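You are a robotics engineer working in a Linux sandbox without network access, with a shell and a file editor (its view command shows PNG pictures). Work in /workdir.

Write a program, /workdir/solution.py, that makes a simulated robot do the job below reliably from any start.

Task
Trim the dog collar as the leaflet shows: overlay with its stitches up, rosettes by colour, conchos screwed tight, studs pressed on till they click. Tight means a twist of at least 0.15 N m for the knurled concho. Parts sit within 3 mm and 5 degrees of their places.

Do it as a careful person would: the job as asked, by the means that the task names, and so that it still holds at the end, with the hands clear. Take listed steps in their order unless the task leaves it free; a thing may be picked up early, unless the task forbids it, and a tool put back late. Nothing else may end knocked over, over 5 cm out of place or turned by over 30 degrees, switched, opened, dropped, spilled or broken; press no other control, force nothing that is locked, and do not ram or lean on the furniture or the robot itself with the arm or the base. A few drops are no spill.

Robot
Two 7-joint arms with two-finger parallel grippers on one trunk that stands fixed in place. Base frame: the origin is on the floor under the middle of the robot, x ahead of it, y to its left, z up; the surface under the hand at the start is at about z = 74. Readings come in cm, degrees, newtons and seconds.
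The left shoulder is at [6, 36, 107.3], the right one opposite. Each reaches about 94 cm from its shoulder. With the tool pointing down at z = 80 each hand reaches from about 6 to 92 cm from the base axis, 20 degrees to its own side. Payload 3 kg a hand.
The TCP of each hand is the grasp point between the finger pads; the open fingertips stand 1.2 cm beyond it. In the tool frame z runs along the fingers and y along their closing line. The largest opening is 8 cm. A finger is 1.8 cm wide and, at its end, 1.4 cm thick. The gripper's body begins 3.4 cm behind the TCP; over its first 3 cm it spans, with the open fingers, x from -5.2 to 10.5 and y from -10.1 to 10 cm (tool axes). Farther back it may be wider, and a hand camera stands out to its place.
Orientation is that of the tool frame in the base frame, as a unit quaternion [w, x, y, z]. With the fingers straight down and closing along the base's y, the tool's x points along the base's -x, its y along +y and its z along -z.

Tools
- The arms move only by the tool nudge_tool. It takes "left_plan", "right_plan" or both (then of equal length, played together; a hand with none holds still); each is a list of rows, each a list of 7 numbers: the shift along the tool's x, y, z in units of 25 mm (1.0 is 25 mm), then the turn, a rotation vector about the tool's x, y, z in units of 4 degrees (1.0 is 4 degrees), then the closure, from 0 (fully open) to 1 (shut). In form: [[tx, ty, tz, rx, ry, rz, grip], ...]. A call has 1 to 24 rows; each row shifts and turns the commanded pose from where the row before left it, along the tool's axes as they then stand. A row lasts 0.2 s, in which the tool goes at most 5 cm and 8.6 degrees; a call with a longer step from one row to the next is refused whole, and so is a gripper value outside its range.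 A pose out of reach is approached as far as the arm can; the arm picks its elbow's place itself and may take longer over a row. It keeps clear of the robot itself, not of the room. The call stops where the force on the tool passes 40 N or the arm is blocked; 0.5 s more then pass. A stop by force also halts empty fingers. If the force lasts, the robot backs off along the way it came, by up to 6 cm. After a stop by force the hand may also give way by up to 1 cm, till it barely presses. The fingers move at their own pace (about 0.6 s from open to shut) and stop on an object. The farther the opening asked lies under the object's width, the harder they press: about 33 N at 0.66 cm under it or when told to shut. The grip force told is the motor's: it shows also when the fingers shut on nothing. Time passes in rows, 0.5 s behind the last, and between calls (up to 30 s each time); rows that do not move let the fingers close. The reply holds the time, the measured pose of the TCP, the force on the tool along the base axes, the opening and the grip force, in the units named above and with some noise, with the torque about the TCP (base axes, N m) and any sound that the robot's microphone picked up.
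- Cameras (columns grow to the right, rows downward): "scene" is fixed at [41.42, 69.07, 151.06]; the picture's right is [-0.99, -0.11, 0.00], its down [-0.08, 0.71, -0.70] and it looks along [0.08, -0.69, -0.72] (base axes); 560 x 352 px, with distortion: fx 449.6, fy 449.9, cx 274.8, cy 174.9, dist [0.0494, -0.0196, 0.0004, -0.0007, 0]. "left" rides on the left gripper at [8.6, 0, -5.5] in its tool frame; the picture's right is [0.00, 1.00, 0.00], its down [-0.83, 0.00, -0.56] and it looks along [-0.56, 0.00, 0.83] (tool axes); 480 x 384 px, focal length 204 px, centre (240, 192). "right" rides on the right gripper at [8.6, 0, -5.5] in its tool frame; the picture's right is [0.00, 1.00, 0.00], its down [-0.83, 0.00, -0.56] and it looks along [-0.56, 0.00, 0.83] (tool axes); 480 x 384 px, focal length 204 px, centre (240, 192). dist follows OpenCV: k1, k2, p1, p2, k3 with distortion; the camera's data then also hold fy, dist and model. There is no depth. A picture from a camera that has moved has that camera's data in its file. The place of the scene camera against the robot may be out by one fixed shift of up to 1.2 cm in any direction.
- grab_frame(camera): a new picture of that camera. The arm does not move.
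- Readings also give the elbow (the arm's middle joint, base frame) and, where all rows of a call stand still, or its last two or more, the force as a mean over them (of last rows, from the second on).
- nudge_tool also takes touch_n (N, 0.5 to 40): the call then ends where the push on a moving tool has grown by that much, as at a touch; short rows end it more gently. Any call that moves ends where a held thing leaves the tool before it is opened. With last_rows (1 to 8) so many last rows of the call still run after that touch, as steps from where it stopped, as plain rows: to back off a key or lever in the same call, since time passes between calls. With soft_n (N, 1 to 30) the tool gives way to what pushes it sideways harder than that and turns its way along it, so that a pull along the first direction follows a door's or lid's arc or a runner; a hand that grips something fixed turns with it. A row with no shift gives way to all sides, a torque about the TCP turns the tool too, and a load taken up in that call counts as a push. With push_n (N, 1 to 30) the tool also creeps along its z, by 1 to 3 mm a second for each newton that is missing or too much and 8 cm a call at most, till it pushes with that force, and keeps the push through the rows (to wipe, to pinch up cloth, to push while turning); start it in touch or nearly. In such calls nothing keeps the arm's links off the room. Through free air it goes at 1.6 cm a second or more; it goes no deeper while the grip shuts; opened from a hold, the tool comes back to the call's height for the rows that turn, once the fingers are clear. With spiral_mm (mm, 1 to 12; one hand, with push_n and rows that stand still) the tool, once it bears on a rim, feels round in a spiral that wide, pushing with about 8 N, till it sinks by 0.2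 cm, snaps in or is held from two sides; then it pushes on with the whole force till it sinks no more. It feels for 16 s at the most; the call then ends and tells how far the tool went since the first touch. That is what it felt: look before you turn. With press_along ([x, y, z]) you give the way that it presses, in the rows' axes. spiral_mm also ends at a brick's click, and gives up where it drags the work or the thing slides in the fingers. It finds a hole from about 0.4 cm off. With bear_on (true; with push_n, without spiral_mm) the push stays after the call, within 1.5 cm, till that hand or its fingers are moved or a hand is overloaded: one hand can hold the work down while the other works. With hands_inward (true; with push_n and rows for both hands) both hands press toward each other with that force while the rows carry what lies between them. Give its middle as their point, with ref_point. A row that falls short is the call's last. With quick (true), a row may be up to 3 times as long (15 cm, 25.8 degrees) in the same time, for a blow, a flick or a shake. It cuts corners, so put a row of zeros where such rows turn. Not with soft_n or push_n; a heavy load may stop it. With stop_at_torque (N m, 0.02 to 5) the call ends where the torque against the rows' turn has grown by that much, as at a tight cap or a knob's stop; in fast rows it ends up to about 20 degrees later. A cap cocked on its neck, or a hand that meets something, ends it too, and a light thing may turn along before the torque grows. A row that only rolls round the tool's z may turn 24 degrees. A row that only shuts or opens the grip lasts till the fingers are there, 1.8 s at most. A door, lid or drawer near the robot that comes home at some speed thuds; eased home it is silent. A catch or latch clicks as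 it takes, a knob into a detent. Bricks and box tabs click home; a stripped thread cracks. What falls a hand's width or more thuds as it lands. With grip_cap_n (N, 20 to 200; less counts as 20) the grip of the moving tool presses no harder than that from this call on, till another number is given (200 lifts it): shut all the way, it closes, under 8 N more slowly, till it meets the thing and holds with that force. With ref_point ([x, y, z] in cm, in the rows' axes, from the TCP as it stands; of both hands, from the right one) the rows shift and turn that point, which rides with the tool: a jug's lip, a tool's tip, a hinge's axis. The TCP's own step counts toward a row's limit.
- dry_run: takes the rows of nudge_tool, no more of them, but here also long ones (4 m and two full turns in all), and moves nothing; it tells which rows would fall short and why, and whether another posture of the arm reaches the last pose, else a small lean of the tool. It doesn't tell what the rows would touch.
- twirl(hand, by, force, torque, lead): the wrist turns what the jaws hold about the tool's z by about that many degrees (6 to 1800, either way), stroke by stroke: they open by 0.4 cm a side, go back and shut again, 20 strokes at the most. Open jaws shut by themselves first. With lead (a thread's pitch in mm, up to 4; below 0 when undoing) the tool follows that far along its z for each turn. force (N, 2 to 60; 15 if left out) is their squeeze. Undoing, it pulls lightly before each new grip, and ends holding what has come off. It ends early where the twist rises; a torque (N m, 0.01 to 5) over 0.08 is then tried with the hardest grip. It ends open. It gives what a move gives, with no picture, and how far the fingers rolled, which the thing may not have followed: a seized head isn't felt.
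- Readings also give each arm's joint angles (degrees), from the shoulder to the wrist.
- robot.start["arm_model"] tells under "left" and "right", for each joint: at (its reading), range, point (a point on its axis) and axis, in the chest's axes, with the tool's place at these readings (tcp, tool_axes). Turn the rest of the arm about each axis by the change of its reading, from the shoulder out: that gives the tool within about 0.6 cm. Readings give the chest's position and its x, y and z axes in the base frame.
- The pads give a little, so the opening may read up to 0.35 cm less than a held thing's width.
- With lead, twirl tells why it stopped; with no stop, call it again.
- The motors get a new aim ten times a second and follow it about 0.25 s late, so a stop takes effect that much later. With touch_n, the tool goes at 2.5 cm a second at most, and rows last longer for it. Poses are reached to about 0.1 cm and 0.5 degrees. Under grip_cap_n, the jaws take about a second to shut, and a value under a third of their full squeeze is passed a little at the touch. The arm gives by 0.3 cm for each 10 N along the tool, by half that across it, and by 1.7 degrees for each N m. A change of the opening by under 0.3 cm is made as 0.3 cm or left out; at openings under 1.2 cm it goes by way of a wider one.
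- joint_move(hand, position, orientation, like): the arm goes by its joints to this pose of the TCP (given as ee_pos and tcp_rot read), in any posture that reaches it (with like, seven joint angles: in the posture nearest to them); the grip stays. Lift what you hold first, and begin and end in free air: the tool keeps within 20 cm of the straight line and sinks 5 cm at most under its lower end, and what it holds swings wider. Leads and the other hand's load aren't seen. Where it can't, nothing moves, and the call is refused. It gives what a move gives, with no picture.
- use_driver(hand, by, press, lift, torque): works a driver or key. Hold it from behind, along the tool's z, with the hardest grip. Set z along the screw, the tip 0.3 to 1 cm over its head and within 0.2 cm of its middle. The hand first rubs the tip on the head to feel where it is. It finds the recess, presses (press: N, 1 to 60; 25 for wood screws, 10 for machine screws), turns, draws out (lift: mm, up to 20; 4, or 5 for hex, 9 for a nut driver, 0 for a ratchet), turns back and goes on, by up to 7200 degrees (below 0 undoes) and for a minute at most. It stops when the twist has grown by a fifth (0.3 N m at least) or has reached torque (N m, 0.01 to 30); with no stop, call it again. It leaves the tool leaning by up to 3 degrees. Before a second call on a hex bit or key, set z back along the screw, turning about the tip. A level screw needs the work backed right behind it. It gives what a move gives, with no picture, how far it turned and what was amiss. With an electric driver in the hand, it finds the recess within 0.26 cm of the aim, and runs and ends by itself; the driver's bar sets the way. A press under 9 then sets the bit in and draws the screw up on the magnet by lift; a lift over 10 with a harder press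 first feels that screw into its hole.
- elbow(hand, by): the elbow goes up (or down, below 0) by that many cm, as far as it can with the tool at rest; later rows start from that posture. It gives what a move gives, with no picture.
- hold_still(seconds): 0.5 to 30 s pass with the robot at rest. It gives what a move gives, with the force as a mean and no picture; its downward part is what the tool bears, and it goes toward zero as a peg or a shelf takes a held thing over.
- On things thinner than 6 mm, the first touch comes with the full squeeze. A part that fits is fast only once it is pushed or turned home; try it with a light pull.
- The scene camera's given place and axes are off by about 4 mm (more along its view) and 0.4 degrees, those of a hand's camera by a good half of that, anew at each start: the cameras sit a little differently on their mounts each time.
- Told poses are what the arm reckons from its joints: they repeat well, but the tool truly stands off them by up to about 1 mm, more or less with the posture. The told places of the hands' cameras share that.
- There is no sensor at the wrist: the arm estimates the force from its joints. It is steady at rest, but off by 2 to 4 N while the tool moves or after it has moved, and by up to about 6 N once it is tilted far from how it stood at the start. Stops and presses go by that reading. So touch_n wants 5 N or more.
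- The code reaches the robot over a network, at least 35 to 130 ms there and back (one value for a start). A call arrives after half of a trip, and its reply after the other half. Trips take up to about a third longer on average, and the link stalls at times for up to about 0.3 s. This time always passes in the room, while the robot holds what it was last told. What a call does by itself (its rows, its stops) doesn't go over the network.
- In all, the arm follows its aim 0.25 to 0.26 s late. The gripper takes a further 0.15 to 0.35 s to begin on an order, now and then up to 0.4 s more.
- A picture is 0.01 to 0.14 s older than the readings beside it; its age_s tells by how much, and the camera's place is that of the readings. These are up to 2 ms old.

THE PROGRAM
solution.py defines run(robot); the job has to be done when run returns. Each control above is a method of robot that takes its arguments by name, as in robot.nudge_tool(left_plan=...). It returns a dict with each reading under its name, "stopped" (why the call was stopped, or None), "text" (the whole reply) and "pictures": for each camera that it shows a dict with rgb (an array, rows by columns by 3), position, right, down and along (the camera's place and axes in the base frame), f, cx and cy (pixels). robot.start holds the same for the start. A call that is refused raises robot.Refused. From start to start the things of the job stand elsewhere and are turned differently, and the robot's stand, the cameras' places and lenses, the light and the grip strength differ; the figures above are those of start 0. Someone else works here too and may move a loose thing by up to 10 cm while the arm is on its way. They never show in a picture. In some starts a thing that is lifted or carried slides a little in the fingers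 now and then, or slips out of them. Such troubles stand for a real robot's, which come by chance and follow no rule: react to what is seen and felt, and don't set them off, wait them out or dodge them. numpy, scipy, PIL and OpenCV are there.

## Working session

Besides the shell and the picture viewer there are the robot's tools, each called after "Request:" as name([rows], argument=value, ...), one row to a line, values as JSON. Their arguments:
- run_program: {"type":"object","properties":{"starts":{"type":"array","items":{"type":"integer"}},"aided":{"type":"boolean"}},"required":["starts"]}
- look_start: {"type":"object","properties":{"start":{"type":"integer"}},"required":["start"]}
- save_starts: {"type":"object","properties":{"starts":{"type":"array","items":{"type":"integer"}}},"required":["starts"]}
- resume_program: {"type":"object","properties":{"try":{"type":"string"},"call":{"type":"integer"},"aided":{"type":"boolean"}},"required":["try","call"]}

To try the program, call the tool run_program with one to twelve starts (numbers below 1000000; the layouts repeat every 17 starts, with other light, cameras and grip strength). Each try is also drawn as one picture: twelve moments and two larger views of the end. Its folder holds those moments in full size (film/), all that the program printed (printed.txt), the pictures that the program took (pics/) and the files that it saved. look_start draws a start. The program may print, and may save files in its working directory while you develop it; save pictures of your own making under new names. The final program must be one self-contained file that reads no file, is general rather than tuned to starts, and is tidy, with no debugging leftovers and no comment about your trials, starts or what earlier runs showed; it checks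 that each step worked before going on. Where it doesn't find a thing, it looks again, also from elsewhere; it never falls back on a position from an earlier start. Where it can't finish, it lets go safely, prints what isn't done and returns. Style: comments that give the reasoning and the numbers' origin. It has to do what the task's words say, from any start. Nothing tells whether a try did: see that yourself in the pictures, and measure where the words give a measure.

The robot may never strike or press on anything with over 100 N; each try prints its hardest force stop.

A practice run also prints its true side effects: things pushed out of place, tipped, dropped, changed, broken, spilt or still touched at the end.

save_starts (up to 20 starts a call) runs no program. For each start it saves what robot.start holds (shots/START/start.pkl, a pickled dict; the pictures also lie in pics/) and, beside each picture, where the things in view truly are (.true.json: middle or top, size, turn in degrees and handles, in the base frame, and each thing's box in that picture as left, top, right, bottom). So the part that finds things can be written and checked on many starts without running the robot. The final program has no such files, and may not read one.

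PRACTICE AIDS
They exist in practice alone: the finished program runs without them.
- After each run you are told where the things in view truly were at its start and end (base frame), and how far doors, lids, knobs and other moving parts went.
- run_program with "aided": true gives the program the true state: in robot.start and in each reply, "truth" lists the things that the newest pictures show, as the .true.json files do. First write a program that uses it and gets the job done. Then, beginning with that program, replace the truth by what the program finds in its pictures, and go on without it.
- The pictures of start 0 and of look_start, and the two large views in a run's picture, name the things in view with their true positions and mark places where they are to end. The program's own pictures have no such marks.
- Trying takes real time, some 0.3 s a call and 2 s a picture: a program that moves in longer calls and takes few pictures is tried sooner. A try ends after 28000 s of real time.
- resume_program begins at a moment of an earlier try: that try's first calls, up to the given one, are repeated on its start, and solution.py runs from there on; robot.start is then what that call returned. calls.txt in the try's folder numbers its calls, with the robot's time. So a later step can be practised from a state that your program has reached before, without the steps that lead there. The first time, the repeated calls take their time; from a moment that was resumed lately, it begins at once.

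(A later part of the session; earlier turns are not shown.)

```bash
cd /workdir && cat src/47_leaflet.py src/50_arm.py src/60_grasp.py
```

```text
def read_leaflet(view, bench):
    """The rosettes' colours from the buckle on, or None.

    The leaflet draws the collar as it lies on the board: five even-spaced discs on an orange
    strap. Any two coloured discs suggest such a row; the row that the picture bears out wins.
    """
    logs = logs_of(cv2.GaussianBlur(view.rgb, (0, 0), 0.6), bench.white(view))
    red, blue, light = np.moveaxis(logs, -1, 0)
    masks = {"teal rosette": (red < -0.35) & (blue > -0.1),
             "red rosette": (red > 0.4) & (blue > -0.2),
             "cream rosette": (abs(red) < 0.2) & (abs(blue) < 0.3) & (light > 0)}
    masks = {name: mask * view.clear for name, mask in masks.items()}
    orange = cv2.GaussianBlur(((red > 0.2) & (blue < -0.25)) * view.clear, (0, 0), 1.0)
    discs = []
    for name in ("teal rosette", "red rosette"):
        joined = cv2.morphologyEx(masks[name].astype(np.uint8), cv2.MORPH_CLOSE, np.ones((5, 5)))
        _, _, stats, middles = cv2.connectedComponentsWithStats(joined)
        discs += [m for m, area in zip(middles[1:], stats[1:, cv2.CC_STAT_AREA])
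                  if 25 < area < 900 and not bench.within(view.on_level(m, bench.top), BOARD_X, BOARD_Y)]
    circle = np.array(directions([90], 30))[:, :2]
    buckle_way = np.subtract(*view.project([bench.at(0, 1), bench.at(0, 0)]))
    best = (0.55, None)
    for a, b, first, steps in product(discs, discs, range(4), range(1, 5)):
        step = (b - a) / steps
        if first + steps > 4 or not 12 < np.hypot(*step) < 70 or unit(step) @ unit(buckle_way) > -0.8:
            continue
        places = a + (np.arange(5) - first)[:, None] * step
        shares = np.array([view.read(m, places[:, None] + 0.22 * np.hypot(*step) * circle).mean(1) for m in masks.values()])
        between = view.read(orange, np.vstack([places[0] - step / 2, places + step / 2]))
        score = min(shares.max(0).mean(), shares.max(0).min() + 0.3, between.mean() + 0.1)
        if score > best[0]:
            best = (score, [list(masks)[i] for i in shares.argmax(0)])
    return best[1]


# ---------------------------------------------------------------- the arms
class Trouble(Exception):
    """Something went amiss that a new look and a new attempt may put right."""


class Stuck(Exception):
    """The job can't go on."""


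FINGERTIP = 1.2                 # beyond the TCP
FOLDED, REACH = 31.0, 79.5      # from the shoulder, seen from above, with the fingers down
EASY = (42.0, 70.0)             # the stretch that leaves the wrist room to lean
WRIST = 20.7                    # from the TCP back to the wrist's joints, by the arm's model
TRAVEL = 5.6                    # TCP over the board: the fingertips clear mounted conchos by 1.7 cm

# A part as the fingers hold it: its centre and axis in the tool frame, and the pose it was taken in.
Held = namedtuple("Held", "kind centre axis origin")


def aim(place, yaw, pitch=0.0):
    """A tool pose with the fingers down. At yaw 0 the camera is on the robot's side; pitch lifts it."""
    return pose(place, turn(yaw * UP) @ np.diag([-1.0, 1.0, -1.0]) @ turn((0, pitch, 0)))


def raised(tool, by):
    return pose(tool[:3, 3] + by * UP, tool[:3, :3])


class Arm:
    def __init__(self, robot, name):
        self.robot, self.name = robot, name
        self.side = 1 if name == "left" else -1
        self.shoulder = np.array([6.0, 36.0 * self.side, 107.3])
        self.reply = robot.start
        self.posture = self.reading("joint angles")
        self.clicked = False
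        self.closure = 0.0
        self.held = None                    # what the fingers carry, and their opening on it
        self.held_width = 0.0
        self.correction = np.zeros(6)       # of the camera's place
        self.middle = 0.0                   # of the fingers, from the told TCP along the tool's y
        self.bench = None                   # as this arm reckons it; the two differ by a mm or two

    def reading(self, name):
        return self.reply[f"{self.name}_{name}"]

    @property
    def tool(self):
        w, x, y, z = self.reading("tcp_rot")
        return pose(self.reading("ee_pos"), Rotation.from_quat([x, y, z, w]).as_matrix()) @ pose((0, self.middle, 0))

    def yaw_of(self, tool):
        """The tool's yaw, counted within the wrist's range: that is wide on the arm's own side."""
        return self.side * ((self.side * (heading(tool[:3, 1]) - 90) + 250) % 360 - 250)

    def usual_yaw(self, strap=None):
        """The yaw at which the fingers close across the collar, with the camera on the arm's own side."""
        return heading((self.bench.collar if strap is None else strap)[:3, 0]) - 90 * self.side

    def stretch(self, point):
        return np.linalg.norm((point - self.shoulder)[:2])

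    def strain(self, points):
        """By how much the worst of the points is too near or too far for an easy reach."""
        return max(0, *(max((EASY[0] - s) / 2, s - EASY[1]) for s in map(self.stretch, points)))

    def suits(self, tool):
        """Whether the pose is in reach and leaves the wrist clear of its stop, where it would flip over.

        By the arm's model, joint 6 stands at the stretch less 32 with the fingers down on the table,
        loses 1.7 degrees for each that the hand leans towards the shoulder, and ends at -33.
        """
        place, fingers = tool[:3, 3], tool[:3, 2]
        lean = np.degrees(np.arcsin(fingers[:2] @ unit((place - self.shoulder)[:2])))
        return (self.stretch(place) > FOLDED and self.stretch(place) - 32 - 1.7 * lean > -15
                and np.linalg.norm(place - WRIST * fingers - self.shoulder) < REACH + 2)

    def rows(self, start, end, step, swing=8):
        """Rows from one pose to another, each at most so many cm and degrees long."""
        start, end = (frame @ pose((0, -self.middle, 0)) for frame in (start, end))
        shift = end[:3, 3] - start[:3, 3]
        rotvec = Rotation.from_matrix(start[:3, :3].T @ end[:3, :3]).as_rotvec(degrees=True)
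        count = int(max(np.linalg.norm(shift) / step, np.linalg.norm(rotvec) / swing)) + 1
        return [[*map(float, shift @ start[:3, :3] @ turn(rotvec * k / count) / count / 2.5),
                 *map(float, rotvec / count / 4), self.closure] for k in range(count)]

    def play(self, rows, **options):
        """Run the rows; True if a touch or force stopped them."""
        for first in range(0, len(rows), 24):
            self.reply = self.robot.nudge_tool(**{f"{self.name}_plan": rows[first:first + 24]}, **options)
            self.clicked |= "snap" in (self.reply.get("heard") or "")
            self.check_hold()
            if self.reply["stopped"]:
                return True
        return False

    def check_hold(self):
        if self.held and self.reading("grip_width") < self.held_width - 0.5:
            kind, self.held = self.held.kind, None
            raise Trouble(f"the {kind} slipped out of the fingers")

    def still(self, count=1):
        return [[0, 0, 0, 0, 0, 0, self.closure]] * count

    def move(self, target, step=4.5):
        """Rows start from the measured pose, so that each move also takes out the last one's error."""
        if self.play(self.rows(self.tool, target, step)):
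            raise Trouble(f"the {self.name} arm was stopped: {self.reply['stopped']}")
        if np.linalg.norm((self.tool - target)[:3, 3]) > 2.5 or angle_between(self.tool[:3, 2], target[:3, 2]) > 8:
            raise Trouble(f"the {self.name} arm fell short")

    def feel(self, target, force=7, step=0.1):
        """Move slowly till a touch; the force reading is off by up to 4 N, so 7 N is the least to trust."""
        return self.play(self.rows(self.tool, target, step), touch_n=force)

    def route(self, target):
        """Poses that lead up, across and down, so that the hand passes over everything on the board."""
        start = self.tool
        height = (self.bench.top if self.bench else TABLE_Z + BOARD_THICK) + TRAVEL
        if max(angle_between(frame[:3, 2], -UP) for frame in (start, target)) > 10:
            height += 2.5                             # a leaning hand's body hangs lower than its fingers
        first, last = (raised(frame, max(height - frame[2, 3], 0)) for frame in (start, target))
        yaws = self.yaw_of(start), self.yaw_of(target)
        poses = [first] if first[2, 3] > start[2, 3] + 0.5 else []
        if abs(yaws[1] - yaws[0]) > 140:              # the short way round may be past the wrist's stop
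            poses.append(aim((first + last)[:3, 3] / 2, np.mean(yaws)))
        return poses + ([last, target] if last[2, 3] > target[2, 3] + 0.1 else [target])

    def can_reach(self, target):
        if not self.suits(target):
            return False
        poses = [self.tool] + self.route(target)
        rows = [row for start, end in zip(poses, poses[1:]) for row in self.rows(start, end, 30, 45)]
        return f"{self.name} hand would fall short" not in self.robot.dry_run(**{f"{self.name}_plan": rows})

    def travel(self, target):
        for stop in self.route(target):
            self.move(stop, 2.5 if self.held else 4.5)          # a part that slips out shouldn't be flung far

    def close_in(self, target, height):
        """Come down to this height over the target.

        Friction swallows moves under a mm, so sideways errors are taken out along with the steps down.
        """
        for extra in (1.0, 0.5, 0.0):
            if self.feel(raised(target, height + extra), step=0.4 if extra else 0.25):
                return

    def open(self, width):
        self.held = None
        self.closure = max(1 - width / 8, 0.0)
        self.play(self.still())

    def shut(self):
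        self.closure = 1.0
        self.play(self.still(2))

    def grasp(self, kind, width, centre, axis):
        """Shut on a part that is this wide between the fingers, and lift it."""
        self.shut()
        self.held_width = self.reading("grip_width")
        if not -0.45 < self.held_width - width < 0.2:           # the pads give by up to 0.35
            raise Trouble(f"the fingers didn't get the {kind} by its sides")
        # Closing centres the part between the fingers and squares it to them.
        centre, axis = apply(np.linalg.inv(self.tool), centre), axis @ self.tool[:3, :3]
        square = (0, 1, 0) if abs(axis[1]) > 0.7 else (1, 0, 1)
        self.held = Held(kind, centre * (1, 0, 1), unit(axis * square), self.tool)
        self.move(raised(self.tool, 1.5), step=0.8)

    def look(self):
        # A picture is up to 0.14 s older than its pose, so the arm has to be quite at rest.
        self.play(self.still())
        picture = self.robot.grab_frame(camera=self.name)["pictures"][self.name]
        return View(picture, self.tool, self.reading("grip_width"), self.correction)

    def look_from(self, place, yaw, pitch=0.0):
        """A view past the open fingers from this place of the TCP, or from the nearest one within reach."""
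        outward = unit((place - self.shoulder) * (1, 1, 0))
        excess = self.stretch(place) - np.clip(self.stretch(place), FOLDED, REACH)
        self.travel(aim(place - excess * outward, yaw, pitch))
        self.closure = 0.0
        return self.look()

    def unflip(self):
        """Return to the starting posture if the wrist has turned over, which halves its reach."""
        if abs(self.reading("joint angles")[4]) > 100:
            self.play(self.rows(self.tool, raised(self.tool, TABLE_Z + 24 - self.tool[2, 3]), 3))
            self.reply = self.robot.joint_move(hand=self.name, position=[45, 25 * self.side, TABLE_Z + 30],
                                               orientation=[0, 0, 1, 0], like=self.posture)

    def park(self):
        """Aside and well over the table, out of the other arm's way."""
        self.travel(raised(self.tool, 4))
        self.travel(aim((38, 52 * self.side, 100), 0))


# ---------------------------------------------------------------- planning a grip
Obstacle = namedtuple("Obstacle", "place radius top")
Grip = namedtuple("Grip", "tool opening width")
LEAN_UP, LEAN_DOWN = 52, 28     # pitch at which the gripper's body, or its camera, nearly meets the board
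LEVEL = 12                      # a part that tilts less lies flat


@cache
def hand_points(opening):
    """The hand's lower outline in the tool frame: fingers, body and camera."""
    across = opening / 2 + np.linspace(0, 1.4, 4)
    return np.vstack([grid(span(0.9, 0.45), np.r_[across, -across], [FINGERTIP, 0.4, -0.5]),
                      grid([-5.1], span(10, 1), [-4.3]), grid(span(2.5, 1.25), span(10, 1), [-3.4]),
                      grid([7, 8.8, 10.5], span(2.4, 1.2), [-4.3])])


def headroom(points, bench, obstacles, margin):
    """The least height of the points over what lies under them, with everything widened by the margin."""
    heights = bench.ground(points, margin)
    heights[bench.within(points, *JIG, margin)] = bench.top + COLLAR_THICK + 0.05
    heights[bench.within(points, (-1.3, 1.3), JIG[1], margin)] = bench.top + COLLAR_THICK + OVERLAY_SIZE[2]
    behind = bench.local(points)[:, 0] + margin - LEAFLET_X
    heights[behind > 0] = bench.top + 1.2 * behind[behind > 0]
    for place, radius, top in obstacles:
        near = np.hypot(*(points - place)[:, :2].T) < radius + margin
        heights[near] = np.maximum(heights[near], top)
    return (points[:, 2] - heights).min()


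def signed_tilt(axis, yaw):
    """The part's tilt towards the camera's side of a hand at this yaw."""
    return np.degrees(np.arctan2(axis @ aim((0, 0, 0), yaw)[:3, 0], axis[2]))


def turn_to_rest(tilt, most):
    """How far to turn a part so that it comes to rest as near upright as it can.

    From 42 degrees the parts drop onto their base (they would topple at 52), and within 14 degrees
    of lying on their side they stay there (a concho falls back on its face at 17).
    """
    for rest, slack in ((0, 42), (90, 14)):
        if tilt - most <= rest + slack:
            return min(tilt - rest, most)
    return 0.0


def approaches(arm, shape, axis):
    """Ways to grip a part that lies so, as (cost, yaw, pitch, width). The cost is in degrees of tilt left."""
    usual, tilt = arm.usual_yaw(), angle_between(axis, UP)
    if tilt <= LEVEL:                                 # a rosette should keep its petals square to the collar
        askew = 0.5 if shape is ROSETTE else 0.05
        return [(askew * abs(off), usual + off, 0, 2 * shape.radius) for off in span(150, 15)]
    inverted = tilt >= 180 - LEVEL
    # The fingers close across the axis; a few degrees off, they turn the part as they shut.
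    yaws = ([(usual + off, 0) for off in span(150, 15)] if inverted else
            [(heading(axis) + half + off, 0.7 * abs(off)) for half in span(360, 180) for off in span(14, 7)])
    options = []
    for (yaw, cost), pitch in product(yaws, range(-LEAN_DOWN, LEAN_UP + 1, 4)):
        lean = 180 if inverted else signed_tilt(axis, yaw)
        most = LEAN_UP - pitch if lean > 0 else LEAN_DOWN + pitch
        done = turn_to_rest(abs(lean), most)
        cost += abs(lean) - done + 0.3 * max(done - most + 25, 0) + 0.3 * abs(pitch) + 0.05 * abs(yaw - usual)
        options.append((cost, yaw, pitch, 2 * shape.radius))
    if abs(tilt - 90) < LEVEL:                        # hemmed in at its sides, it is taken by its ends
        options += [(200, heading(axis) + quarter, 0, shape.height) for quarter in (-270, -90, 90, 270)]
    return options


def grips(arm, shape, part, obstacles):
    """Grips that keep the hand clear of everything, the best first."""
    options = [o for o in approaches(arm, shape, part.axis) if -190 < o[1] * arm.side < 65]       # the wrist's range
    # Depth is from the TCP to the wall's middle. A part that stands flat needs the fingertips to end
    # over its base; a tilted one is held the safer the nearer it is to the pads' middle.
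    depths = (0.85, 0.92, 1.0, 1.07) if angle_between(part.axis, UP) <= LEVEL else (0.3, 0.5, 0.7, 0.85, 1.0, 1.07)
    # Tight spots call for less play, smaller margins, and a grip off the fingers' middle.
    fits = [(toll + 40 * abs(aside) + 25 * depth, play, margin, gap, pose((aside, 0, -depth)))
            for toll, play, margin, gap in ((0, 1.0, 0.6, 0.13), (6, 0.8, 0.3, 0.13), (20, 0.6, 0.12, 0.06))
            for aside in (0, 0.25, -0.25, 0.45, -0.45) for depth in depths]
    obstacles = [o for o in obstacles if 0.5 < np.linalg.norm((o.place - part.centre)[:2]) < 16]  # not what it sits on
    waist, done = part.centre + shape.waist * part.axis, set()
    for option, (_, play, margin, gap, offset) in sorted(product(options, fits), key=lambda c: c[0][0] + c[1][0]):
        _, yaw, pitch, width = option
        if option not in done:
            tool = aim(waist, yaw, pitch) @ offset
            if not arm.suits(tool):
                done.add(option)
            elif headroom(apply(tool, hand_points(width + play)), arm.bench, obstacles, margin) > gap:
                done.add(option)
                yield Grip(tool, width + play, width)
```

```bash
cd /workdir && cat src/70_job.py
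```

```text
# ---------------------------------------------------------------- handling the loose parts
# Where to look for parts from: the TCP in the collar's frame and its height over the board.
LOOKOUTS = {"right": (-12, -13, 18), "left": (-12, 16, 18), "far": (3, 0, 25),
            "left end": (-12, 28, 20), "right end": (-12, -28, 20), "near": (-14, 2, 24),
            "far left": (2, 22, 18), "far right": (2, -22, 18)}
SURE, FAINT = 0.35, 0.22        # likeness: parts give 0.3 to 1.9, bare ground under 0.1, clutter up to 0.3


def count_near(places, point):
    return sum(np.linalg.norm((place - point)[:2]) < 1.5 for place in places)


class Handler:
    """Knows what lies where, and gets a wanted part upright into a hand. One arm works at a time."""

    def __init__(self, robot):
        self.robot = robot
        self.arms = [Arm(robot, "left"), Arm(robot, "right")]
        self.arm = None             # the one at work; the other waits aside
        self.loose = []             # parts seen lying about
        self.fixed = []             # obstacles that are not to be taken: mounted parts and pegs
        self.tried = []             # places where a part was to be taken
        self.mistaken = []          # places where a close look found none

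    def use(self, arm):
        for other in self.arms:
            if other is not arm and self.arm in (None, other):
                other.park()
        self.arm = arm
        return arm

    def use_for(self, *points):
        """The arm at work, unless the other reaches these points with clearly more ease."""
        return self.use(min(self.arms, key=lambda arm: arm.strain(points) - 2 * (arm is self.arm)))

    def post(self, number, height=0.0, collar=None):
        return apply(self.arm.bench.collar if collar is None else collar, (0, number * POST_PITCH, height))

    # ------------------------------------------------------------ knowing what lies where
    def survey(self, place):
        """Look down from this place, and take over what shows in place of what was thought to lie there."""
        arm = self.arm if self.arm.stretch(place) < REACH + 4 else self.use_for(place)
        view, bench, seen = arm.look_from(place, 0), arm.bench, []

        def apart(part, place, radius):
            return np.linalg.norm((part.centre - place)[:2]) > max(KINDS[part.kind].shape.radius, radius) + 0.4

        def rank(part):                               # a rosette's peg looks like a stud, but not the other way round
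            return part.likeness + 2 * (KINDS[part.kind].shape is ROSETTE and part.likeness > 0.45)

        for part in sorted(spot(view, bench), key=rank, reverse=True):
            # The jig's posts, eyelets and buckle pass for parts, so there it takes more, and the ends are left out.
            on_jig = bench.within(part.centre, *JIG, 0.5)
            room = ((-5, 5), (-17.5, 17.5)) if on_jig else ((TABLE_X, BOARD_X[1]), BOARD_Y)
            enough = FAINT if not on_jig else 0.6 if part.kind == "stud" else SURE
            if (part.likeness > enough and bench.within(part.centre, *room)
                    and all(apart(part, o.place, o.radius) for o in self.fixed)
                    and all(apart(part, p.centre, KINDS[p.kind].shape.radius) for p in seen)):
                seen.append(part)
        around = grid((-2, 2), (-2, 2), [0])
        self.loose = seen + [old for old in self.loose if all(apart(old, new.centre, 1.1) for new in seen) and not
                             (view.shows(old.centre + around).all() and unit(old.centre - view.eye)[2] < -0.7)]

    def obstacles(self):
        parts = [Obstacle(p.centre, KINDS[p.kind].shape.radius + 0.2, p.centre[2] + 1.0) for p in self.loose
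                 if p.likeness > SURE or p.likeness > FAINT and self.arm.bench.local(p.centre)[0] < 0]
        posts = [Obstacle(self.post(n), 0.3, self.post(n, SHORT_POST if n % 2 else TALL_POST)[2]) for n in range(-5, 6)]
        return parts + posts + self.fixed

    def free_spots(self, near):
        """Places on the board's open near half, well away from its edges and from all parts, the best first."""
        arm, obstacles = self.arm, self.obstacles()

        def cost(spot):
            room = min(np.linalg.norm((spot - o.place)[:2]) - o.radius for o in obstacles)
            return np.linalg.norm((spot - near)[:2]) + 20 * max(5 - room, 0) + 10 * arm.strain([spot])

        return sorted((arm.bench.at(x, y) for x, y in grid(np.arange(-13.5, -7, 1.5), span(30, 1.5))), key=cost)

    def choose(self, kind, target):
        """The part of this kind to take next: an easy one first, and looking about unless one is sure."""
        def sure(part):
            return part.kind == kind and part.likeness > SURE and not count_near(self.mistaken, part.centre)

        def effort(part):
            awkward = not self.arm.bench.within(part.centre, BOARD_X, BOARD_Y, -1)
            failures = count_near(self.tried, part.centre) // 2 + count_near(self.mistaken, part.centre)
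            return (np.linalg.norm(part.centre - target) + 40 * awkward + 100 * failures
                    + 1000 * max(SURE - part.likeness, 0) + 50 * (part.likeness < SURE))

        first = {ROSETTE: "far", CONCHO: "left", STUD: "right"}[KINDS[kind].shape]
        for lookout in sorted(LOOKOUTS, key=lambda name: name != first):
            if any(map(sure, self.loose)):
                break
            self.survey(self.arm.bench.at(*LOOKOUTS[lookout]))
        parts = [part for part in self.loose if part.kind == kind]
        if not parts:
            raise Trouble(f"no {kind} is to be found")
        return min(parts, key=effort)

    def inspect(self, loose):
        """Look at the part from close by; its pose, and the views."""
        arm, bench, shape = self.arm, self.arm.bench, KINDS[loose.kind].shape
        self.loose = [part for part in self.loose if part is not loose]
        self.tried.append(loose.centre)
        x, y, _ = bench.local(loose.centre)

        def look(dx, dy, swing):                      # beyond x = 11 the gripper's body would near the leaflet
            place = bench.at(min(x + dx, 11), y + dy * arm.side, TRAVEL)
            return arm.look_from(place, arm.usual_yaw() + swing * arm.side)

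        # The camera stands 8.6 out from the fingers: the first view is nearly from above.
        views = [look(0, -6.5, 0), look(-4, -2, 0), look(4, -2, 0)]
        part = locate(shape, views, loose.centre, bench.ground)
        if abs(self.settled(shape, part).axis[2]) < 1 or part.axis[2] < 0 and shape is not ROSETTE:
            # Which end is which, and how far it tilts, shows only from all round.
            more = [look(0, 0, swing) for swing in (-85, 85, 150)]
            views += [view for view in more if not bench.hides(view, part.centre)]
            part = locate(shape, views, loose.centre, bench.ground)
        if (sorted(likeness(shape, view, part) for view in views)[-2] < FAINT
                or not any(has_colour(view, bench, loose.kind, part.centre[None])[0] for view in views)):
            self.mistaken.append(loose.centre)
            raise Trouble(f"no {loose.kind} lies where one was seen")
        return self.settled(shape, part), views

    def settled(self, shape, part):
        """The part as it has to lie: flat if nearly so, and on the ground if close to it."""
        axis = -part.axis if shape is ROSETTE and part.axis[2] < 0 else part.axis
        if abs(axis[2]) > np.cos(np.radians(LEVEL)):
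            axis = UP * np.sign(axis[2])
            resting = self.arm.bench.ground(part.centre, 0) + shape.height / 2
            if abs(part.centre[2] - resting) < 0.3:
                return Found(np.append(part.centre[:2], resting), axis, part.score)
        return Found(part.centre, axis, part.score)

    # ------------------------------------------------------------ picking up and putting down
    def pick(self, loose):
        arm, shape = self.arm, KINDS[loose.kind].shape
        part, views = self.inspect(loose)
        grip = next((g for g in islice(grips(arm, shape, part, self.obstacles()), 40) if arm.can_reach(g.tool)), None)
        if grip is None:
            raise Trouble(f"the fingers find no room at the {loose.kind}")
        # A last look from right above the grip, as things may be moved while the arm is on its way.
        arm.travel(raised(grip.tool, 3.6))
        arm.open(grip.opening)
        last, better = arm.look(), part
        if not arm.bench.hides(last, part.centre):
            better = self.settled(shape, refine(shape, views + [last], part, turning=abs(part.axis[2]) < 1))
            if likeness(shape, last, better, share=1) < 0.15:
                raise Trouble(f"the {loose.kind} is gone from its place")
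        self.reach_down(pose(grip.tool[:3, 3] + better.centre - part.centre, grip.tool[:3, :3]), loose.kind)
        arm.grasp(loose.kind, grip.width, better.centre, better.axis)
        if shape is ROSETTE and better.centre[2] > arm.bench.top + 0.8 and not arm.bench.within(better.centre, *JIG):
            self.fixed.append(Obstacle(better.centre, 1.0, better.centre[2] + 0.6))       # the peg it lay on

    def reach_down(self, tool, kind):
        arm = self.arm
        arm.move(raised(tool, 2.2), step=2)
        if arm.feel(raised(tool, 0.6), step=0.3) or (arm.feel(tool, step=0.2) and arm.tool[2, 3] > tool[2, 3] + 0.25):
            raise Trouble(f"the fingers met something at the {kind}")

    def resting_poses(self, near):
        """Poses that set the held part on the board, those that leave it nearest to upright first.

        The hand always leans away from the robot, where the wrist has room to bend. So a part that
        tilts away from the camera is set down with its top towards the robot, right for the next grip.
        """
        arm, held = self.arm, self.arm.held
        shape = KINDS[held.kind].shape
        lean = 0 if held.axis[1] else np.degrees(np.arctan2(held.axis[0], -held.axis[2]))     # were the hand upright
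        lean += 360 * (lean < -140)
        now = np.degrees(np.arcsin(arm.tool[2, 0]))
        way, limit = (1, LEAN_UP) if lean > 0 else (-1, LEAN_DOWN)
        yaw = arm.yaw_of(arm.tool) if abs(lean) < LEVEL else arm.usual_yaw() + 90 * way * arm.side
        outline, obstacles = hand_points(arm.held_width + 1), self.obstacles()
        for most, spot in product(range(limit, -1, -4), self.free_spots(near)[:80]):
            tool = aim(spot, yaw, now + way * turn_to_rest(way * (lean - now), most - way * now))
            tool[:3, 3] += shape.underside(tool[:3, :3] @ held.axis) * UP - tool[:3, :3] @ held.centre
            tool = raised(tool, max(spot[2] - apply(tool, outline)[:, 2].min(), 0))     # a finger may land first
            if headroom(apply(tool, outline[outline[:, 2] < -3]), arm.bench, obstacles, 0.8) > 0.05 and arm.suits(tool):
                yield tool

    def put_down(self, near):
        arm, held = self.arm, self.arm.held
        if held.kind == "overlay":
            tool = held.origin
        else:
            tool = next(filter(arm.can_reach, islice(self.resting_poses(near), 40)), held.origin)
        arm.travel(raised(tool, 1.0))
        arm.feel(raised(tool, -0.6))
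        arm.open(arm.held_width + 0.9)
        if held.kind != "overlay":
            self.loose.append(Loose(held.kind, apply(arm.tool, held.centre), 2.0))
        arm.play(arm.still(3))
        arm.move(raised(arm.tool, 2.0), step=0.6)

    def fetch(self, kind, target):
        """Get an upright part of this kind into the hand of an arm that reaches the target."""
        for _ in range(6):
            loose = self.choose(kind, target)
            both = min(max(arm.stretch(loose.centre), arm.stretch(target)) for arm in self.arms) <= REACH
            arm = self.use_for(loose.centre, target) if both else self.use_for(loose.centre)
            self.pick(loose)
            # Held deeper than this, the fingertips would meet the collar before the part is on its post.
            ready = angle_between(arm.held.axis, -UP) < 3 and arm.held.centre[2] > 0.5
            if ready and arm.stretch(target) <= REACH + 1:
                return
            self.put_down(arm.bench.at(-11, 0) if ready else loose.centre)
        raise Trouble(f"the {kind} won't stand upright")

    def clear_hand(self):
        """Set down what the hand still holds, and take the hand up."""
        arm = self.arm
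        if arm.held:
            arm.move(raised(arm.tool, 1.5), step=0.8)
            self.put_down(arm.tool[:3, 3])
        arm.open(max(arm.reading("grip_width") + 0.6, 2))
        arm.move(raised(arm.tool, 2), step=1)
        arm.unflip()
```

```bash
cd /workdir && cat src/75_job.py src/80_run.py; cat build.sh dev_log.py dev_tail.py xa.py lg.sh rd.py
```

```text
# ---------------------------------------------------------------- the job
# For each part: its seat's height over the collar; how far it drops over its post's tip (a rosette right
# down, the others till thread or catch begins); the most it may then stand over its seat; and the likeness
# halfway between what pictures give with the part on the post and without it.
Mount = namedtuple("Mount", "seat drop gap likeness")
MOUNTS = {ROSETTE: Mount(OVERLAY_SIZE[2], TALL_POST - OVERLAY_SIZE[2] - 0.1, 0.3, 0.27),
          CONCHO: Mount(OVERLAY_SIZE[2] + ROSETTE.height, 0.3, 0.6, 0.14),
          STUD: Mount(OVERLAY_SIZE[2], 0.4, 0.5, 0.3)}
THREAD_TURN, THREAD_LEAD = 1440, 0.7          # degrees till a concho is home, and mm a turn


class Job(Handler):
    def __init__(self, robot):
        super().__init__(robot)
        self.colours = None
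        self.collar = None          # its frame as last seen from the post in hand

    # ------------------------------------------------------------ getting ready
    def prepare(self):
        arm = self.use(self.arms[0])
        for place in ((48, 0, 102), (42, 8, 106), (56, -6, 106)):
            collar = find_jig(arm.look_from(np.array(place), 0))
            if collar is not None:
                break
        else:
            raise Stuck("the collar's jig isn't to be seen")
        for arm in self.arms:
            arm.bench = Bench(collar)
        for arm, lookouts in zip(self.arms, (("far", "left"), ("right",))):
            self.use(arm)
            for name in lookouts:
                self.survey(arm.bench.at(*LOOKOUTS[name]))
            self.attempt(self.calibrate, arm)
        self.read_colours()

    def calibrate(self, arm):
        """Touch the board for its height, then see the collar from all round."""
        self.use(arm)
        spot, yaw = self.free_spots(arm.bench.at(-8, 0))[0], arm.usual_yaw()
        arm.travel(aim(spot + TRAVEL * UP, yaw))
        arm.shut()
        arm.move(aim(spot + (FINGERTIP + 0.8) * UP, yaw), step=2)
        if not arm.feel(raised(arm.tool, -1.8)):
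            raise Trouble("the board wasn't felt where it was seen")
        bench = Bench(raised(arm.bench.collar, arm.tool[2, 3] - FINGERTIP - arm.bench.top))
        arm.travel(aim(bench.at(0, 0, TRAVEL), yaw))
        views = [arm.look()]
        # Turning shows where the camera sits on the hand; two heights show which way it looks.
        views += [arm.look_from(bench.at(0, y * arm.side, height), yaw + swing * arm.side) for y, height, swing in
                  ((2, 8.5, 90), (2, 8.5, 45), (2, 8.5, 0), (2, 8.5, -45), (2, 8.5, -90), (6, TRAVEL, 0))]
        result = calibrate(views, bench.collar)
        if result is None:
            raise Trouble(f"the {arm.name} camera's views of the collar don't agree")
        arm.correction, arm.bench = result[0], Bench(result[1])
        arm.middle += finger_middle(views[0])

    def read_colours(self):
        """Read the leaflet: a reading counts if it names the rosettes that were seen, or comes twice."""
        arm, last = self.arm, None
        lying = sorted(part.kind for part in self.loose if KINDS[part.kind].shape is ROSETTE and part.likeness > SURE)
        for x, y, pitch in ((0, 0, -25), (2, -8, -20), (2, 8, -20), (-4, 0, -30), (0, -4, -35)):
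            self.colours = read_leaflet(arm.look_from(arm.bench.at(x, y, 24), 0, pitch), arm.bench)
            if self.colours and (sorted(self.colours) == lying or self.colours == last):
                return
            last = self.colours or last
        raise Stuck("the leaflet can't be read")

    # ------------------------------------------------------------ over the posts
    def see_collar(self):
        """Measure the collar from where the hand is, so that the arm's errors there cancel."""
        self.collar = track_seams(self.arm.look(), self.arm.bench.collar, COLLAR_SEAMS)
        if self.collar is None:
            raise Trouble("the collar's stitches aren't where they were")

    def thread_on(self, first_touch, depth):
        """Lower the held part from where it meets a post's tip; True if it sank this deep."""
        arm = self.arm
        arm.close_in(first_touch, 0.3)
        arm.feel(raised(first_touch, -depth - 0.15))
        if first_touch[2, 3] - arm.tool[2, 3] < depth - 0.13:
            arm.play(arm.still(3), push_n=8, spiral_mm=4)
        return first_touch[2, 3] - arm.tool[2, 3] > depth - 0.13

    def over(self, post, height):
        return aim(self.post(post, height, self.collar), self.arm.usual_yaw(self.collar))

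    def gap_under(self, shape, post):
        """Rise and look how far the part stands over its seat, to about a mm; None if it isn't on the post."""
        arm = self.arm
        arm.move(raised(arm.tool, 1.5), step=0.8)
        arm.move(self.over(post, MOUNTS[shape].seat + shape.height + 3.6))
        view, centre = arm.look(), self.post(post, MOUNTS[shape].seat + shape.height / 2, self.collar)
        seen = best_shift(shape, [view], centre, UP, grid(span(0.12, 0.03), [0], span(0.9, 0.02)), 0.7)
        return (seen.centre - centre)[2] if likeness(shape, view, seen) > MOUNTS[shape].likeness else None

    # ------------------------------------------------------------ the overlay
    def take_overlay(self):
        """Pick the overlay up by its middle."""
        for x, y in ((4, 0), (0, 6), (0, -6), (-8, 0), (-14, 0)):
            strap = find_overlay(self.arm.look_from(self.arm.bench.at(x, y, 25), 0), self.arm.bench)
            if strap is not None:
                break
        else:
            raise Trouble("the overlay isn't to be seen")
        arm = self.use_for(strap[:3, 3], self.post(0))
        bench = arm.bench
        arm.travel(aim(bench.at(0, 0, TRAVEL), arm.usual_yaw()))          # the overlay will hide the collar here
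        self.see_collar()
        # The leaflet leans over the board's far edge, within the gripper's half width of the overlay.
        # So the hand stays back, opened wide, and its far finger draws the overlay along the rests.
        back = np.clip(bench.local(strap[:3, 3])[0] - 11.5, 0, 1.5)
        arm.open(OVERLAY_SIZE[0] + 1.0 + 2 * back)

        def grip_on(frame):
            return aim(apply(frame, (-back, 0, FINGERTIP - OVERLAY_SIZE[2] - 0.15)), arm.usual_yaw(frame))

        for height in (5, 4):
            arm.travel(raised(grip_on(strap), height))
            strap = track_overlay(arm.look(), strap)
            if strap is None:
                raise Trouble("the overlay's holes and stitches aren't where it was seen")
        grip = grip_on(strap)
        grip[2, 3] = max(grip[2, 3], bench.top + FINGERTIP + 0.06)
        self.reach_down(grip, "overlay")
        arm.open(OVERLAY_SIZE[0] + 0.5)
        arm.grasp("overlay", OVERLAY_SIZE[0], strap[:3, 3], UP)

    def mount_overlay(self):
        self.take_overlay()
        arm, seat = self.arm, raised(self.collar, OVERLAY_SIZE[2])
        # A third of a degree uses up the holes' play at the outer posts, so the later tries feel for it.
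        for twist in (0, 0, 0.3, -0.3):
            arm.travel(aim(arm.bench.at(0, 0, TRAVEL), arm.usual_yaw()))
            strap = track_overlay(arm.look(), pose(apply(arm.tool, arm.held.centre), seat[:3, :3]))
            if strap is None:
                raise Trouble("the overlay has shifted in the fingers")
            tool = moved(seat, (0, 0, 0, 0, 0, twist)) @ np.linalg.inv(strap) @ arm.tool
            if self.thread_on(raised(tool, TALL_POST), TALL_POST - 0.25):     # then the fingertips meet the collar
                break
        else:
            raise Trouble("the overlay doesn't go over the posts")
        arm.open(OVERLAY_SIZE[0] + 0.9)
        arm.move(raised(arm.tool, 4.5), step=1.5)
        strap = track_seams(arm.look(), seat, OVERLAY_SEAMS)
        if strap is None or np.linalg.norm((strap - seat)[:3, 3]) > 0.25:
            raise Trouble("the overlay doesn't lie flat on the collar")

    # ------------------------------------------------------------ rosettes, conchos and studs
    def set_on(self, kind, post):
        """Fetch a part, drop it over its post and see that it sits there."""
        self.fetch(kind, self.post(post))
        arm, shape = self.arm, KINDS[kind].shape
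        tip, offset = (SHORT_POST if post % 2 else TALL_POST) + shape.height / 2, pose(-arm.held.centre)
        self.collar = arm.bench.collar
        arm.travel(self.over(post, tip + 2.0) @ offset)
        self.see_collar()
        arm.clicked = False
        if not self.thread_on(self.over(post, tip) @ offset, MOUNTS[shape].drop):
            raise Trouble(f"the {kind} doesn't go on its post")
        arm.open(2 * shape.radius + 0.9)
        gap = self.gap_under(shape, post)
        if not arm.clicked and (gap is None or not -0.45 < gap < MOUNTS[shape].gap):
            raise Trouble(f"the {kind} doesn't sit on its post")
        centre = self.post(post, MOUNTS[shape].seat + shape.height / 2)
        self.fixed.append(Obstacle(centre, shape.radius, centre[2] + shape.height / 2))

    def tighten(self, post):
        """Screw a concho home. The fingertips stay 3 mm over the short posts, which their circle crosses."""
        arm, turned = self.arm, 0
        grip = self.over(post, SHORT_POST + FINGERTIP + 0.3 + THREAD_LEAD / 10 * THREAD_TURN / 360)
        arm.travel(raised(grip, 2.2))
        arm.open(2 * CONCHO.radius + 0.9)
        self.reach_down(grip, "concho")
        # A third over the 0.15 N m asked, as the wrist only estimates it; less if the pads slip before that.
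        for torque in (0.2, 0.2, 0.2, 0.2, 0.17):
            arm.reply = self.robot.twirl(hand=arm.name, by=max(THREAD_TURN + 60 - turned, 90), force=15,
                                         torque=torque, lead=THREAD_LEAD)
            turned += arm.reply.get("fingers rolled", 0)
            if "rose to the torque" in arm.reply["text"]:
                break
        else:
            raise Trouble("the concho doesn't come tight")
        arm.open(2 * CONCHO.radius + 0.9)
        # A concho that has caught askew binds early and high. Home, it stands 3 mm lower than loose.
        gap = self.gap_under(CONCHO, post)
        if gap is None or turned < THREAD_TURN - 90 and gap > 0.2:
            raise Trouble("the concho isn't down on its rosette")

    def press(self, post):
        """Press a stud home with the shut fingertips; a grip on its smooth wall can slip before the click."""
        arm = self.arm
        if arm.clicked:
            return
        top = self.over(post, MOUNTS[STUD].seat + STUD.height + FINGERTIP)
        arm.travel(raised(top, 2.4))
        arm.shut()
        arm.move(raised(top, 0.8), step=1)
        arm.feel(raised(top, -0.5))
        # The arm gives 0.3 cm for 10 N, so each row adds about 6 N. The studs click at about 20 N.
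        for _ in range(8):
            if not arm.clicked and arm.reading("force")[2] < 30:
                arm.play([[0, 0, 0.08, 0, 0, 0, arm.closure]])
        arm.move(raised(top, 1.0), step=1)
        if not arm.clicked:
            raise Trouble("the stud doesn't click")

    # ------------------------------------------------------------ the whole
    def attempt(self, step, *arguments):
        """Do a step; after a mishap clear the hand, look where things now lie, and do it again."""
        for repeat in range(10):
            try:
                if repeat:
                    place = self.arm.tool[:3, 3]
                    self.clear_hand()
                    self.survey(np.append(place[:2] - (3, 0), self.arm.bench.top + 19))
                return step(*arguments)
            except Trouble as trouble:
                reason = str(trouble)
                print(f"Once more: {reason}.")
        raise Stuck(reason)

    def lay_overlay(self):
        self.attempt(self.mount_overlay)

    def set_rosettes(self):
        for post, kind in zip(TALL_POSTS[::-1], self.colours):
            self.attempt(self.set_on, kind, post)

    def screw_conchos(self):
        for post in TALL_POSTS:
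            self.attempt(self.set_on, "concho", post)
            self.attempt(self.tighten, post)

    def press_studs(self):
        for post in SHORT_POSTS:
            self.attempt(self.set_on, "stud", post)
            self.attempt(self.press, post)

    def withdraw(self):
        """Leave nothing in the hand, and the hand clear of the work."""
        try:
            if self.arm.held:
                self.clear_hand()
            self.arm.park()
        except (Trouble, self.robot.Refused) as trouble:
            print(f"The hand couldn't be taken clear: {trouble}.")


def run(robot):
    job = Job(robot)
    stages = [("reading the leaflet", job.prepare), ("the overlay", job.lay_overlay), ("the rosettes", job.set_rosettes),
              ("the conchos", job.screw_conchos), ("the studs", job.press_studs)]
    try:
        while stages:
            stages[0][1]()
            stages.pop(0)
        print("The collar is trimmed.")
    except (Stuck, Trouble, robot.Refused) as reason:
        print(f"Not finished: {', '.join(name for name, _ in stages)}. The reason: {reason}.")
    job.withdraw()
#!/bin/bash
cd /workdir; cat src/[1-7]*.py dev_log.py dev_tail.py $1 > solution.py; python3 -c "import solution"


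# ======== dev only ========
import sys, time
np.set_printoptions(precision=2, suppress=True, linewidth=200)
def devlog():
    sys.stdout = open("log.txt", "w", buffering=1)
def tell(arm, tag):
    L = arm.reply
    extra = [l for l in L['text'].split('\n') if not l.split(':')[0] in L and not l.startswith(('left_', 'right_', 'chest', 'truth'))]
    print('t%.0f' % L['t'], arm.name[0], tag, arm.reading('ee_pos'), 'F', arm.reading('force'), 'w', arm.reading('grip_width'), arm.reading('grasp_force'), 'stop', L['stopped'], L.get('heard', ''), extra or '')
def _wrap(cls, name, after=None):
    f = getattr(cls, name)
    def g(self, *a, **k):
        r = f(self, *a, **k)
        after(self, r, a, k)
        return r
    setattr(cls, name, g)
TRUTH = {}
def _near(p, word=''):
    c = [t for t in TRUTH.get('last', []) if word in t['name']]
    if not c: return ''
    t = min(c, key=lambda t: np.linalg.norm(np.array(t['centre']) - p)); return f"TRUE {t['name'][:8]} d={np.array(t['centre']) - p} tilt {t['tilt']} yaw {t['yaw']}"
class Spy:
    def __init__(s, r): s.r = r; s.start = r.start; s.Refused = r.Refused; s.n = 0
    def __getattr__(s, k):
        def f(**kw):
            s.n += 1; rep = getattr(s.r, k)(**kw)
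            if k == 'grab_frame':
                TRUTH['last'] = rep.get('truth', []); TRUTH['pic'] = s.n
            if k in ('twirl', 'joint_move') or rep.get('heard') or 'spiral_mm' in kw or (k != 'dry_run' and rep.get('stopped') and 'as much as was asked' not in rep['stopped']):
                h = kw.get('hand') or ('left' if 'left_plan' in kw else 'right')
                extra = [l for l in rep['text'].split('\n') if not l.startswith(('left', 'right', 'chest', 'truth', 't:'))]
                print(f"   #{s.n} {k} t{rep['t']:.0f}", rep[h + '_ee_pos'], 'F', rep[h + '_force'], 'w', rep[h + '_grip_width'], extra)
            return rep
        return f
def _p(job, *a): print(f"#{job.robot.n} t{job.arm.reply['t']:.0f} {time.strftime('%M:%S')} {job.arm.name[0]}", *a)
_wrap(Job, 'calibrate', lambda j, r, a, k: _p(j, 'cal', a[0].correction, 'mid %.2f' % a[0].middle, a[0].bench.collar[:3, 3], 'yaw %.2f' % heading(a[0].bench.collar[:3, 0])))
_wrap(Job, 'read_colours', lambda j, r, a, k: _p(j, 'colours', j.colours))
_wrap(Job, 'survey', lambda j, r, a, k: _p(j, 'loose', ' '.join('%s(%d,%d)%.1f' % (p.kind[:3], *j.arm.bench.local(p.centre)[:2].round(), p.likeness) for p in j.loose)))
_wrap(Job, 'inspect', lambda j, r, a, k: _p(j, 'inspect', a[0].kind, r[0].centre, 'tilt %.0f hd %.0f' % (angle_between(r[0].axis, UP), heading(r[0].axis)), np.array([likeness(KINDS[a[0].kind].shape, v, r[0]) for v in r[1]]), _near(r[0].centre)))
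def _gr(arm, r, a, k):
    _p(JOB[0], 'pick', arm.held.centre, arm.held.axis, 'yaw %.0f pitch %.0f' % (arm.yaw_of(arm.tool), np.degrees(np.arcsin(arm.tool[2, 0]))), 'w', arm.held_width, arm.reading('grasp_force'), 'j56', arm.reading('joint angles')[4:6])
JOB = []
_wrap(Arm, 'grasp', _gr)
_wrap(Job, 'put_down', lambda j, r, a, k: _p(j, 'put_down', j.loose[-1].centre, 'pitch %.0f' % np.degrees(np.arcsin(j.arm.tool[2, 0])), 'j56', j.arm.reading('joint angles')[4:6]))
_wrap(Job, 'see_collar', lambda j, r, a, k: j.arm.held and TRUTH.update(held=(j.arm.bench.local(j.collar[:3, 3]), _near(apply(j.arm.tool, j.arm.held.centre)))))
_wrap(Job, 'thread_on', lambda j, r, a, k: _p(j, 'thread', r, 'sunk %.2f of %.2f' % (a[0][2, 3] - j.arm.tool[2, 3], a[1]), 'col', *TRUTH.get('held', [])))
_wrap(Job, 'gap_under', lambda j, r, a, k: _p(j, 'sat', a[1], r and '%.2f' % r, _near(j.post(a[1], MOUNTS[a[0]].seat + a[0].height / 2))))
_wrap(Job, 'mount_overlay', lambda j, r, a, k: _p(j, 'overlay', _near(j.post(0, 0.15), 'overlay')))
def work(job):
    job.prepare(); job.lay_overlay(); job.set_rosettes(); job.screw_conchos(); job.press_studs()
def run(robot):
    import traceback
    devlog()
    job = Job(Spy(robot)); JOB.append(job)
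    try: work(job); print('ALL DONE')
    except Exception: print(traceback.format_exc())
    job.withdraw()
    print(job.arm.reply['t'], file=sys.__stdout__)
def work(job):
    job.prepare(); job.lay_overlay()
    b = job.arm.bench
    easy = [p for p in job.loose if p.kind == 'concho' and p.likeness > 0.3 and b.within(p.centre, BOARD_X, BOARD_Y, -0.5)]
    for p in easy: job.tried += [p.centre] * 8
    def one():
        job.fetch('concho', job.post(0)); job.put_down(b.at(-10, 20)); job.tried += [job.loose[-1].centre] * 8
    for _ in range(5 - len(easy)): job.attempt(one)
    job.press_studs()
#!/bin/bash
# lg.sh run start [from-pattern]
grep -v "^  File\|^    \+[a-z~^]\|^Traceback" runs/$1_start$2/log.txt | cut -c1-${3:-300}
from devv import *
import re
def nums(s): return np.array([float(x) for x in re.findall(r'-?\d+\.?\d*(?:e-?\d+)?',s)])
class Run:
    def __init__(s,r):
        s.r=r; calls=[l.split() for l in open(f'runs/{r}/calls.txt')]
        g=[int(c[0]) for c in calls if 'grab_frame' in c]
        p=sorted([f for f in glob.glob(f'runs/{r}/pics/*.png') if '/000' not in f], key=lambda f:int(re.findall(r'(\d+)_\w+\.png',f)[0]))
        s.pic=dict(zip(g[-len(p):],p)); s.log=open(f'runs/{r}/log.txt').read().split('\n'); s.cal={}
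        for l in s.log:
            m=re.search(r' ([lr]) cal \[(.*?)\] mid (\S+) \[(.*?)\] yaw (\S+)',l)
            if m: s.cal[m[1]]=(nums(m[2]),float(m[3]),Bench(pose(nums(m[4]),turn(float(m[5])*UP))))
    def view(s,n,w=8):
        f=s.pic[n]; a='l' if 'left' in f else 'r'; v=VF(f,w,s.cal[a][0]); v.bench=s.cal[a][2]; return v
    def before(s,n,k): return [c for c in s.pic if c<=n][-k:]
    def after(s,n): return [c for c in s.pic if c>n][0]
    def inspects(s):
        for l in s.log:
            m=re.match(r'#(\d+) .* inspect (.*?) \[(.*?)\] tilt (\S+) hd (\S+) .* d=\[(.*?)\] tilt (\S+) yaw (\S+)',l)
            if m: yield dict(n=int(m[1]),kind=m[2],found=nums(m[3]),tilt=float(m[4]),hd=float(m[5]),true=nums(m[3])+nums(m[6]),ttilt=float(m[7]),tyaw=float(m[8]))
def crop(view,c,rad=2.2,size=240):
    p=view.project(c); r=204/view.depth(c)*rad; k=size/(2*r)
    M=np.array([[k,0,size/2-k*p[0]],[0,k,size/2-k*p[1]]]); return cv2.warpAffine(view.rgb[...,::-1].astype('u1'),M,(size,size),flags=cv2.INTER_CUBIC)
```

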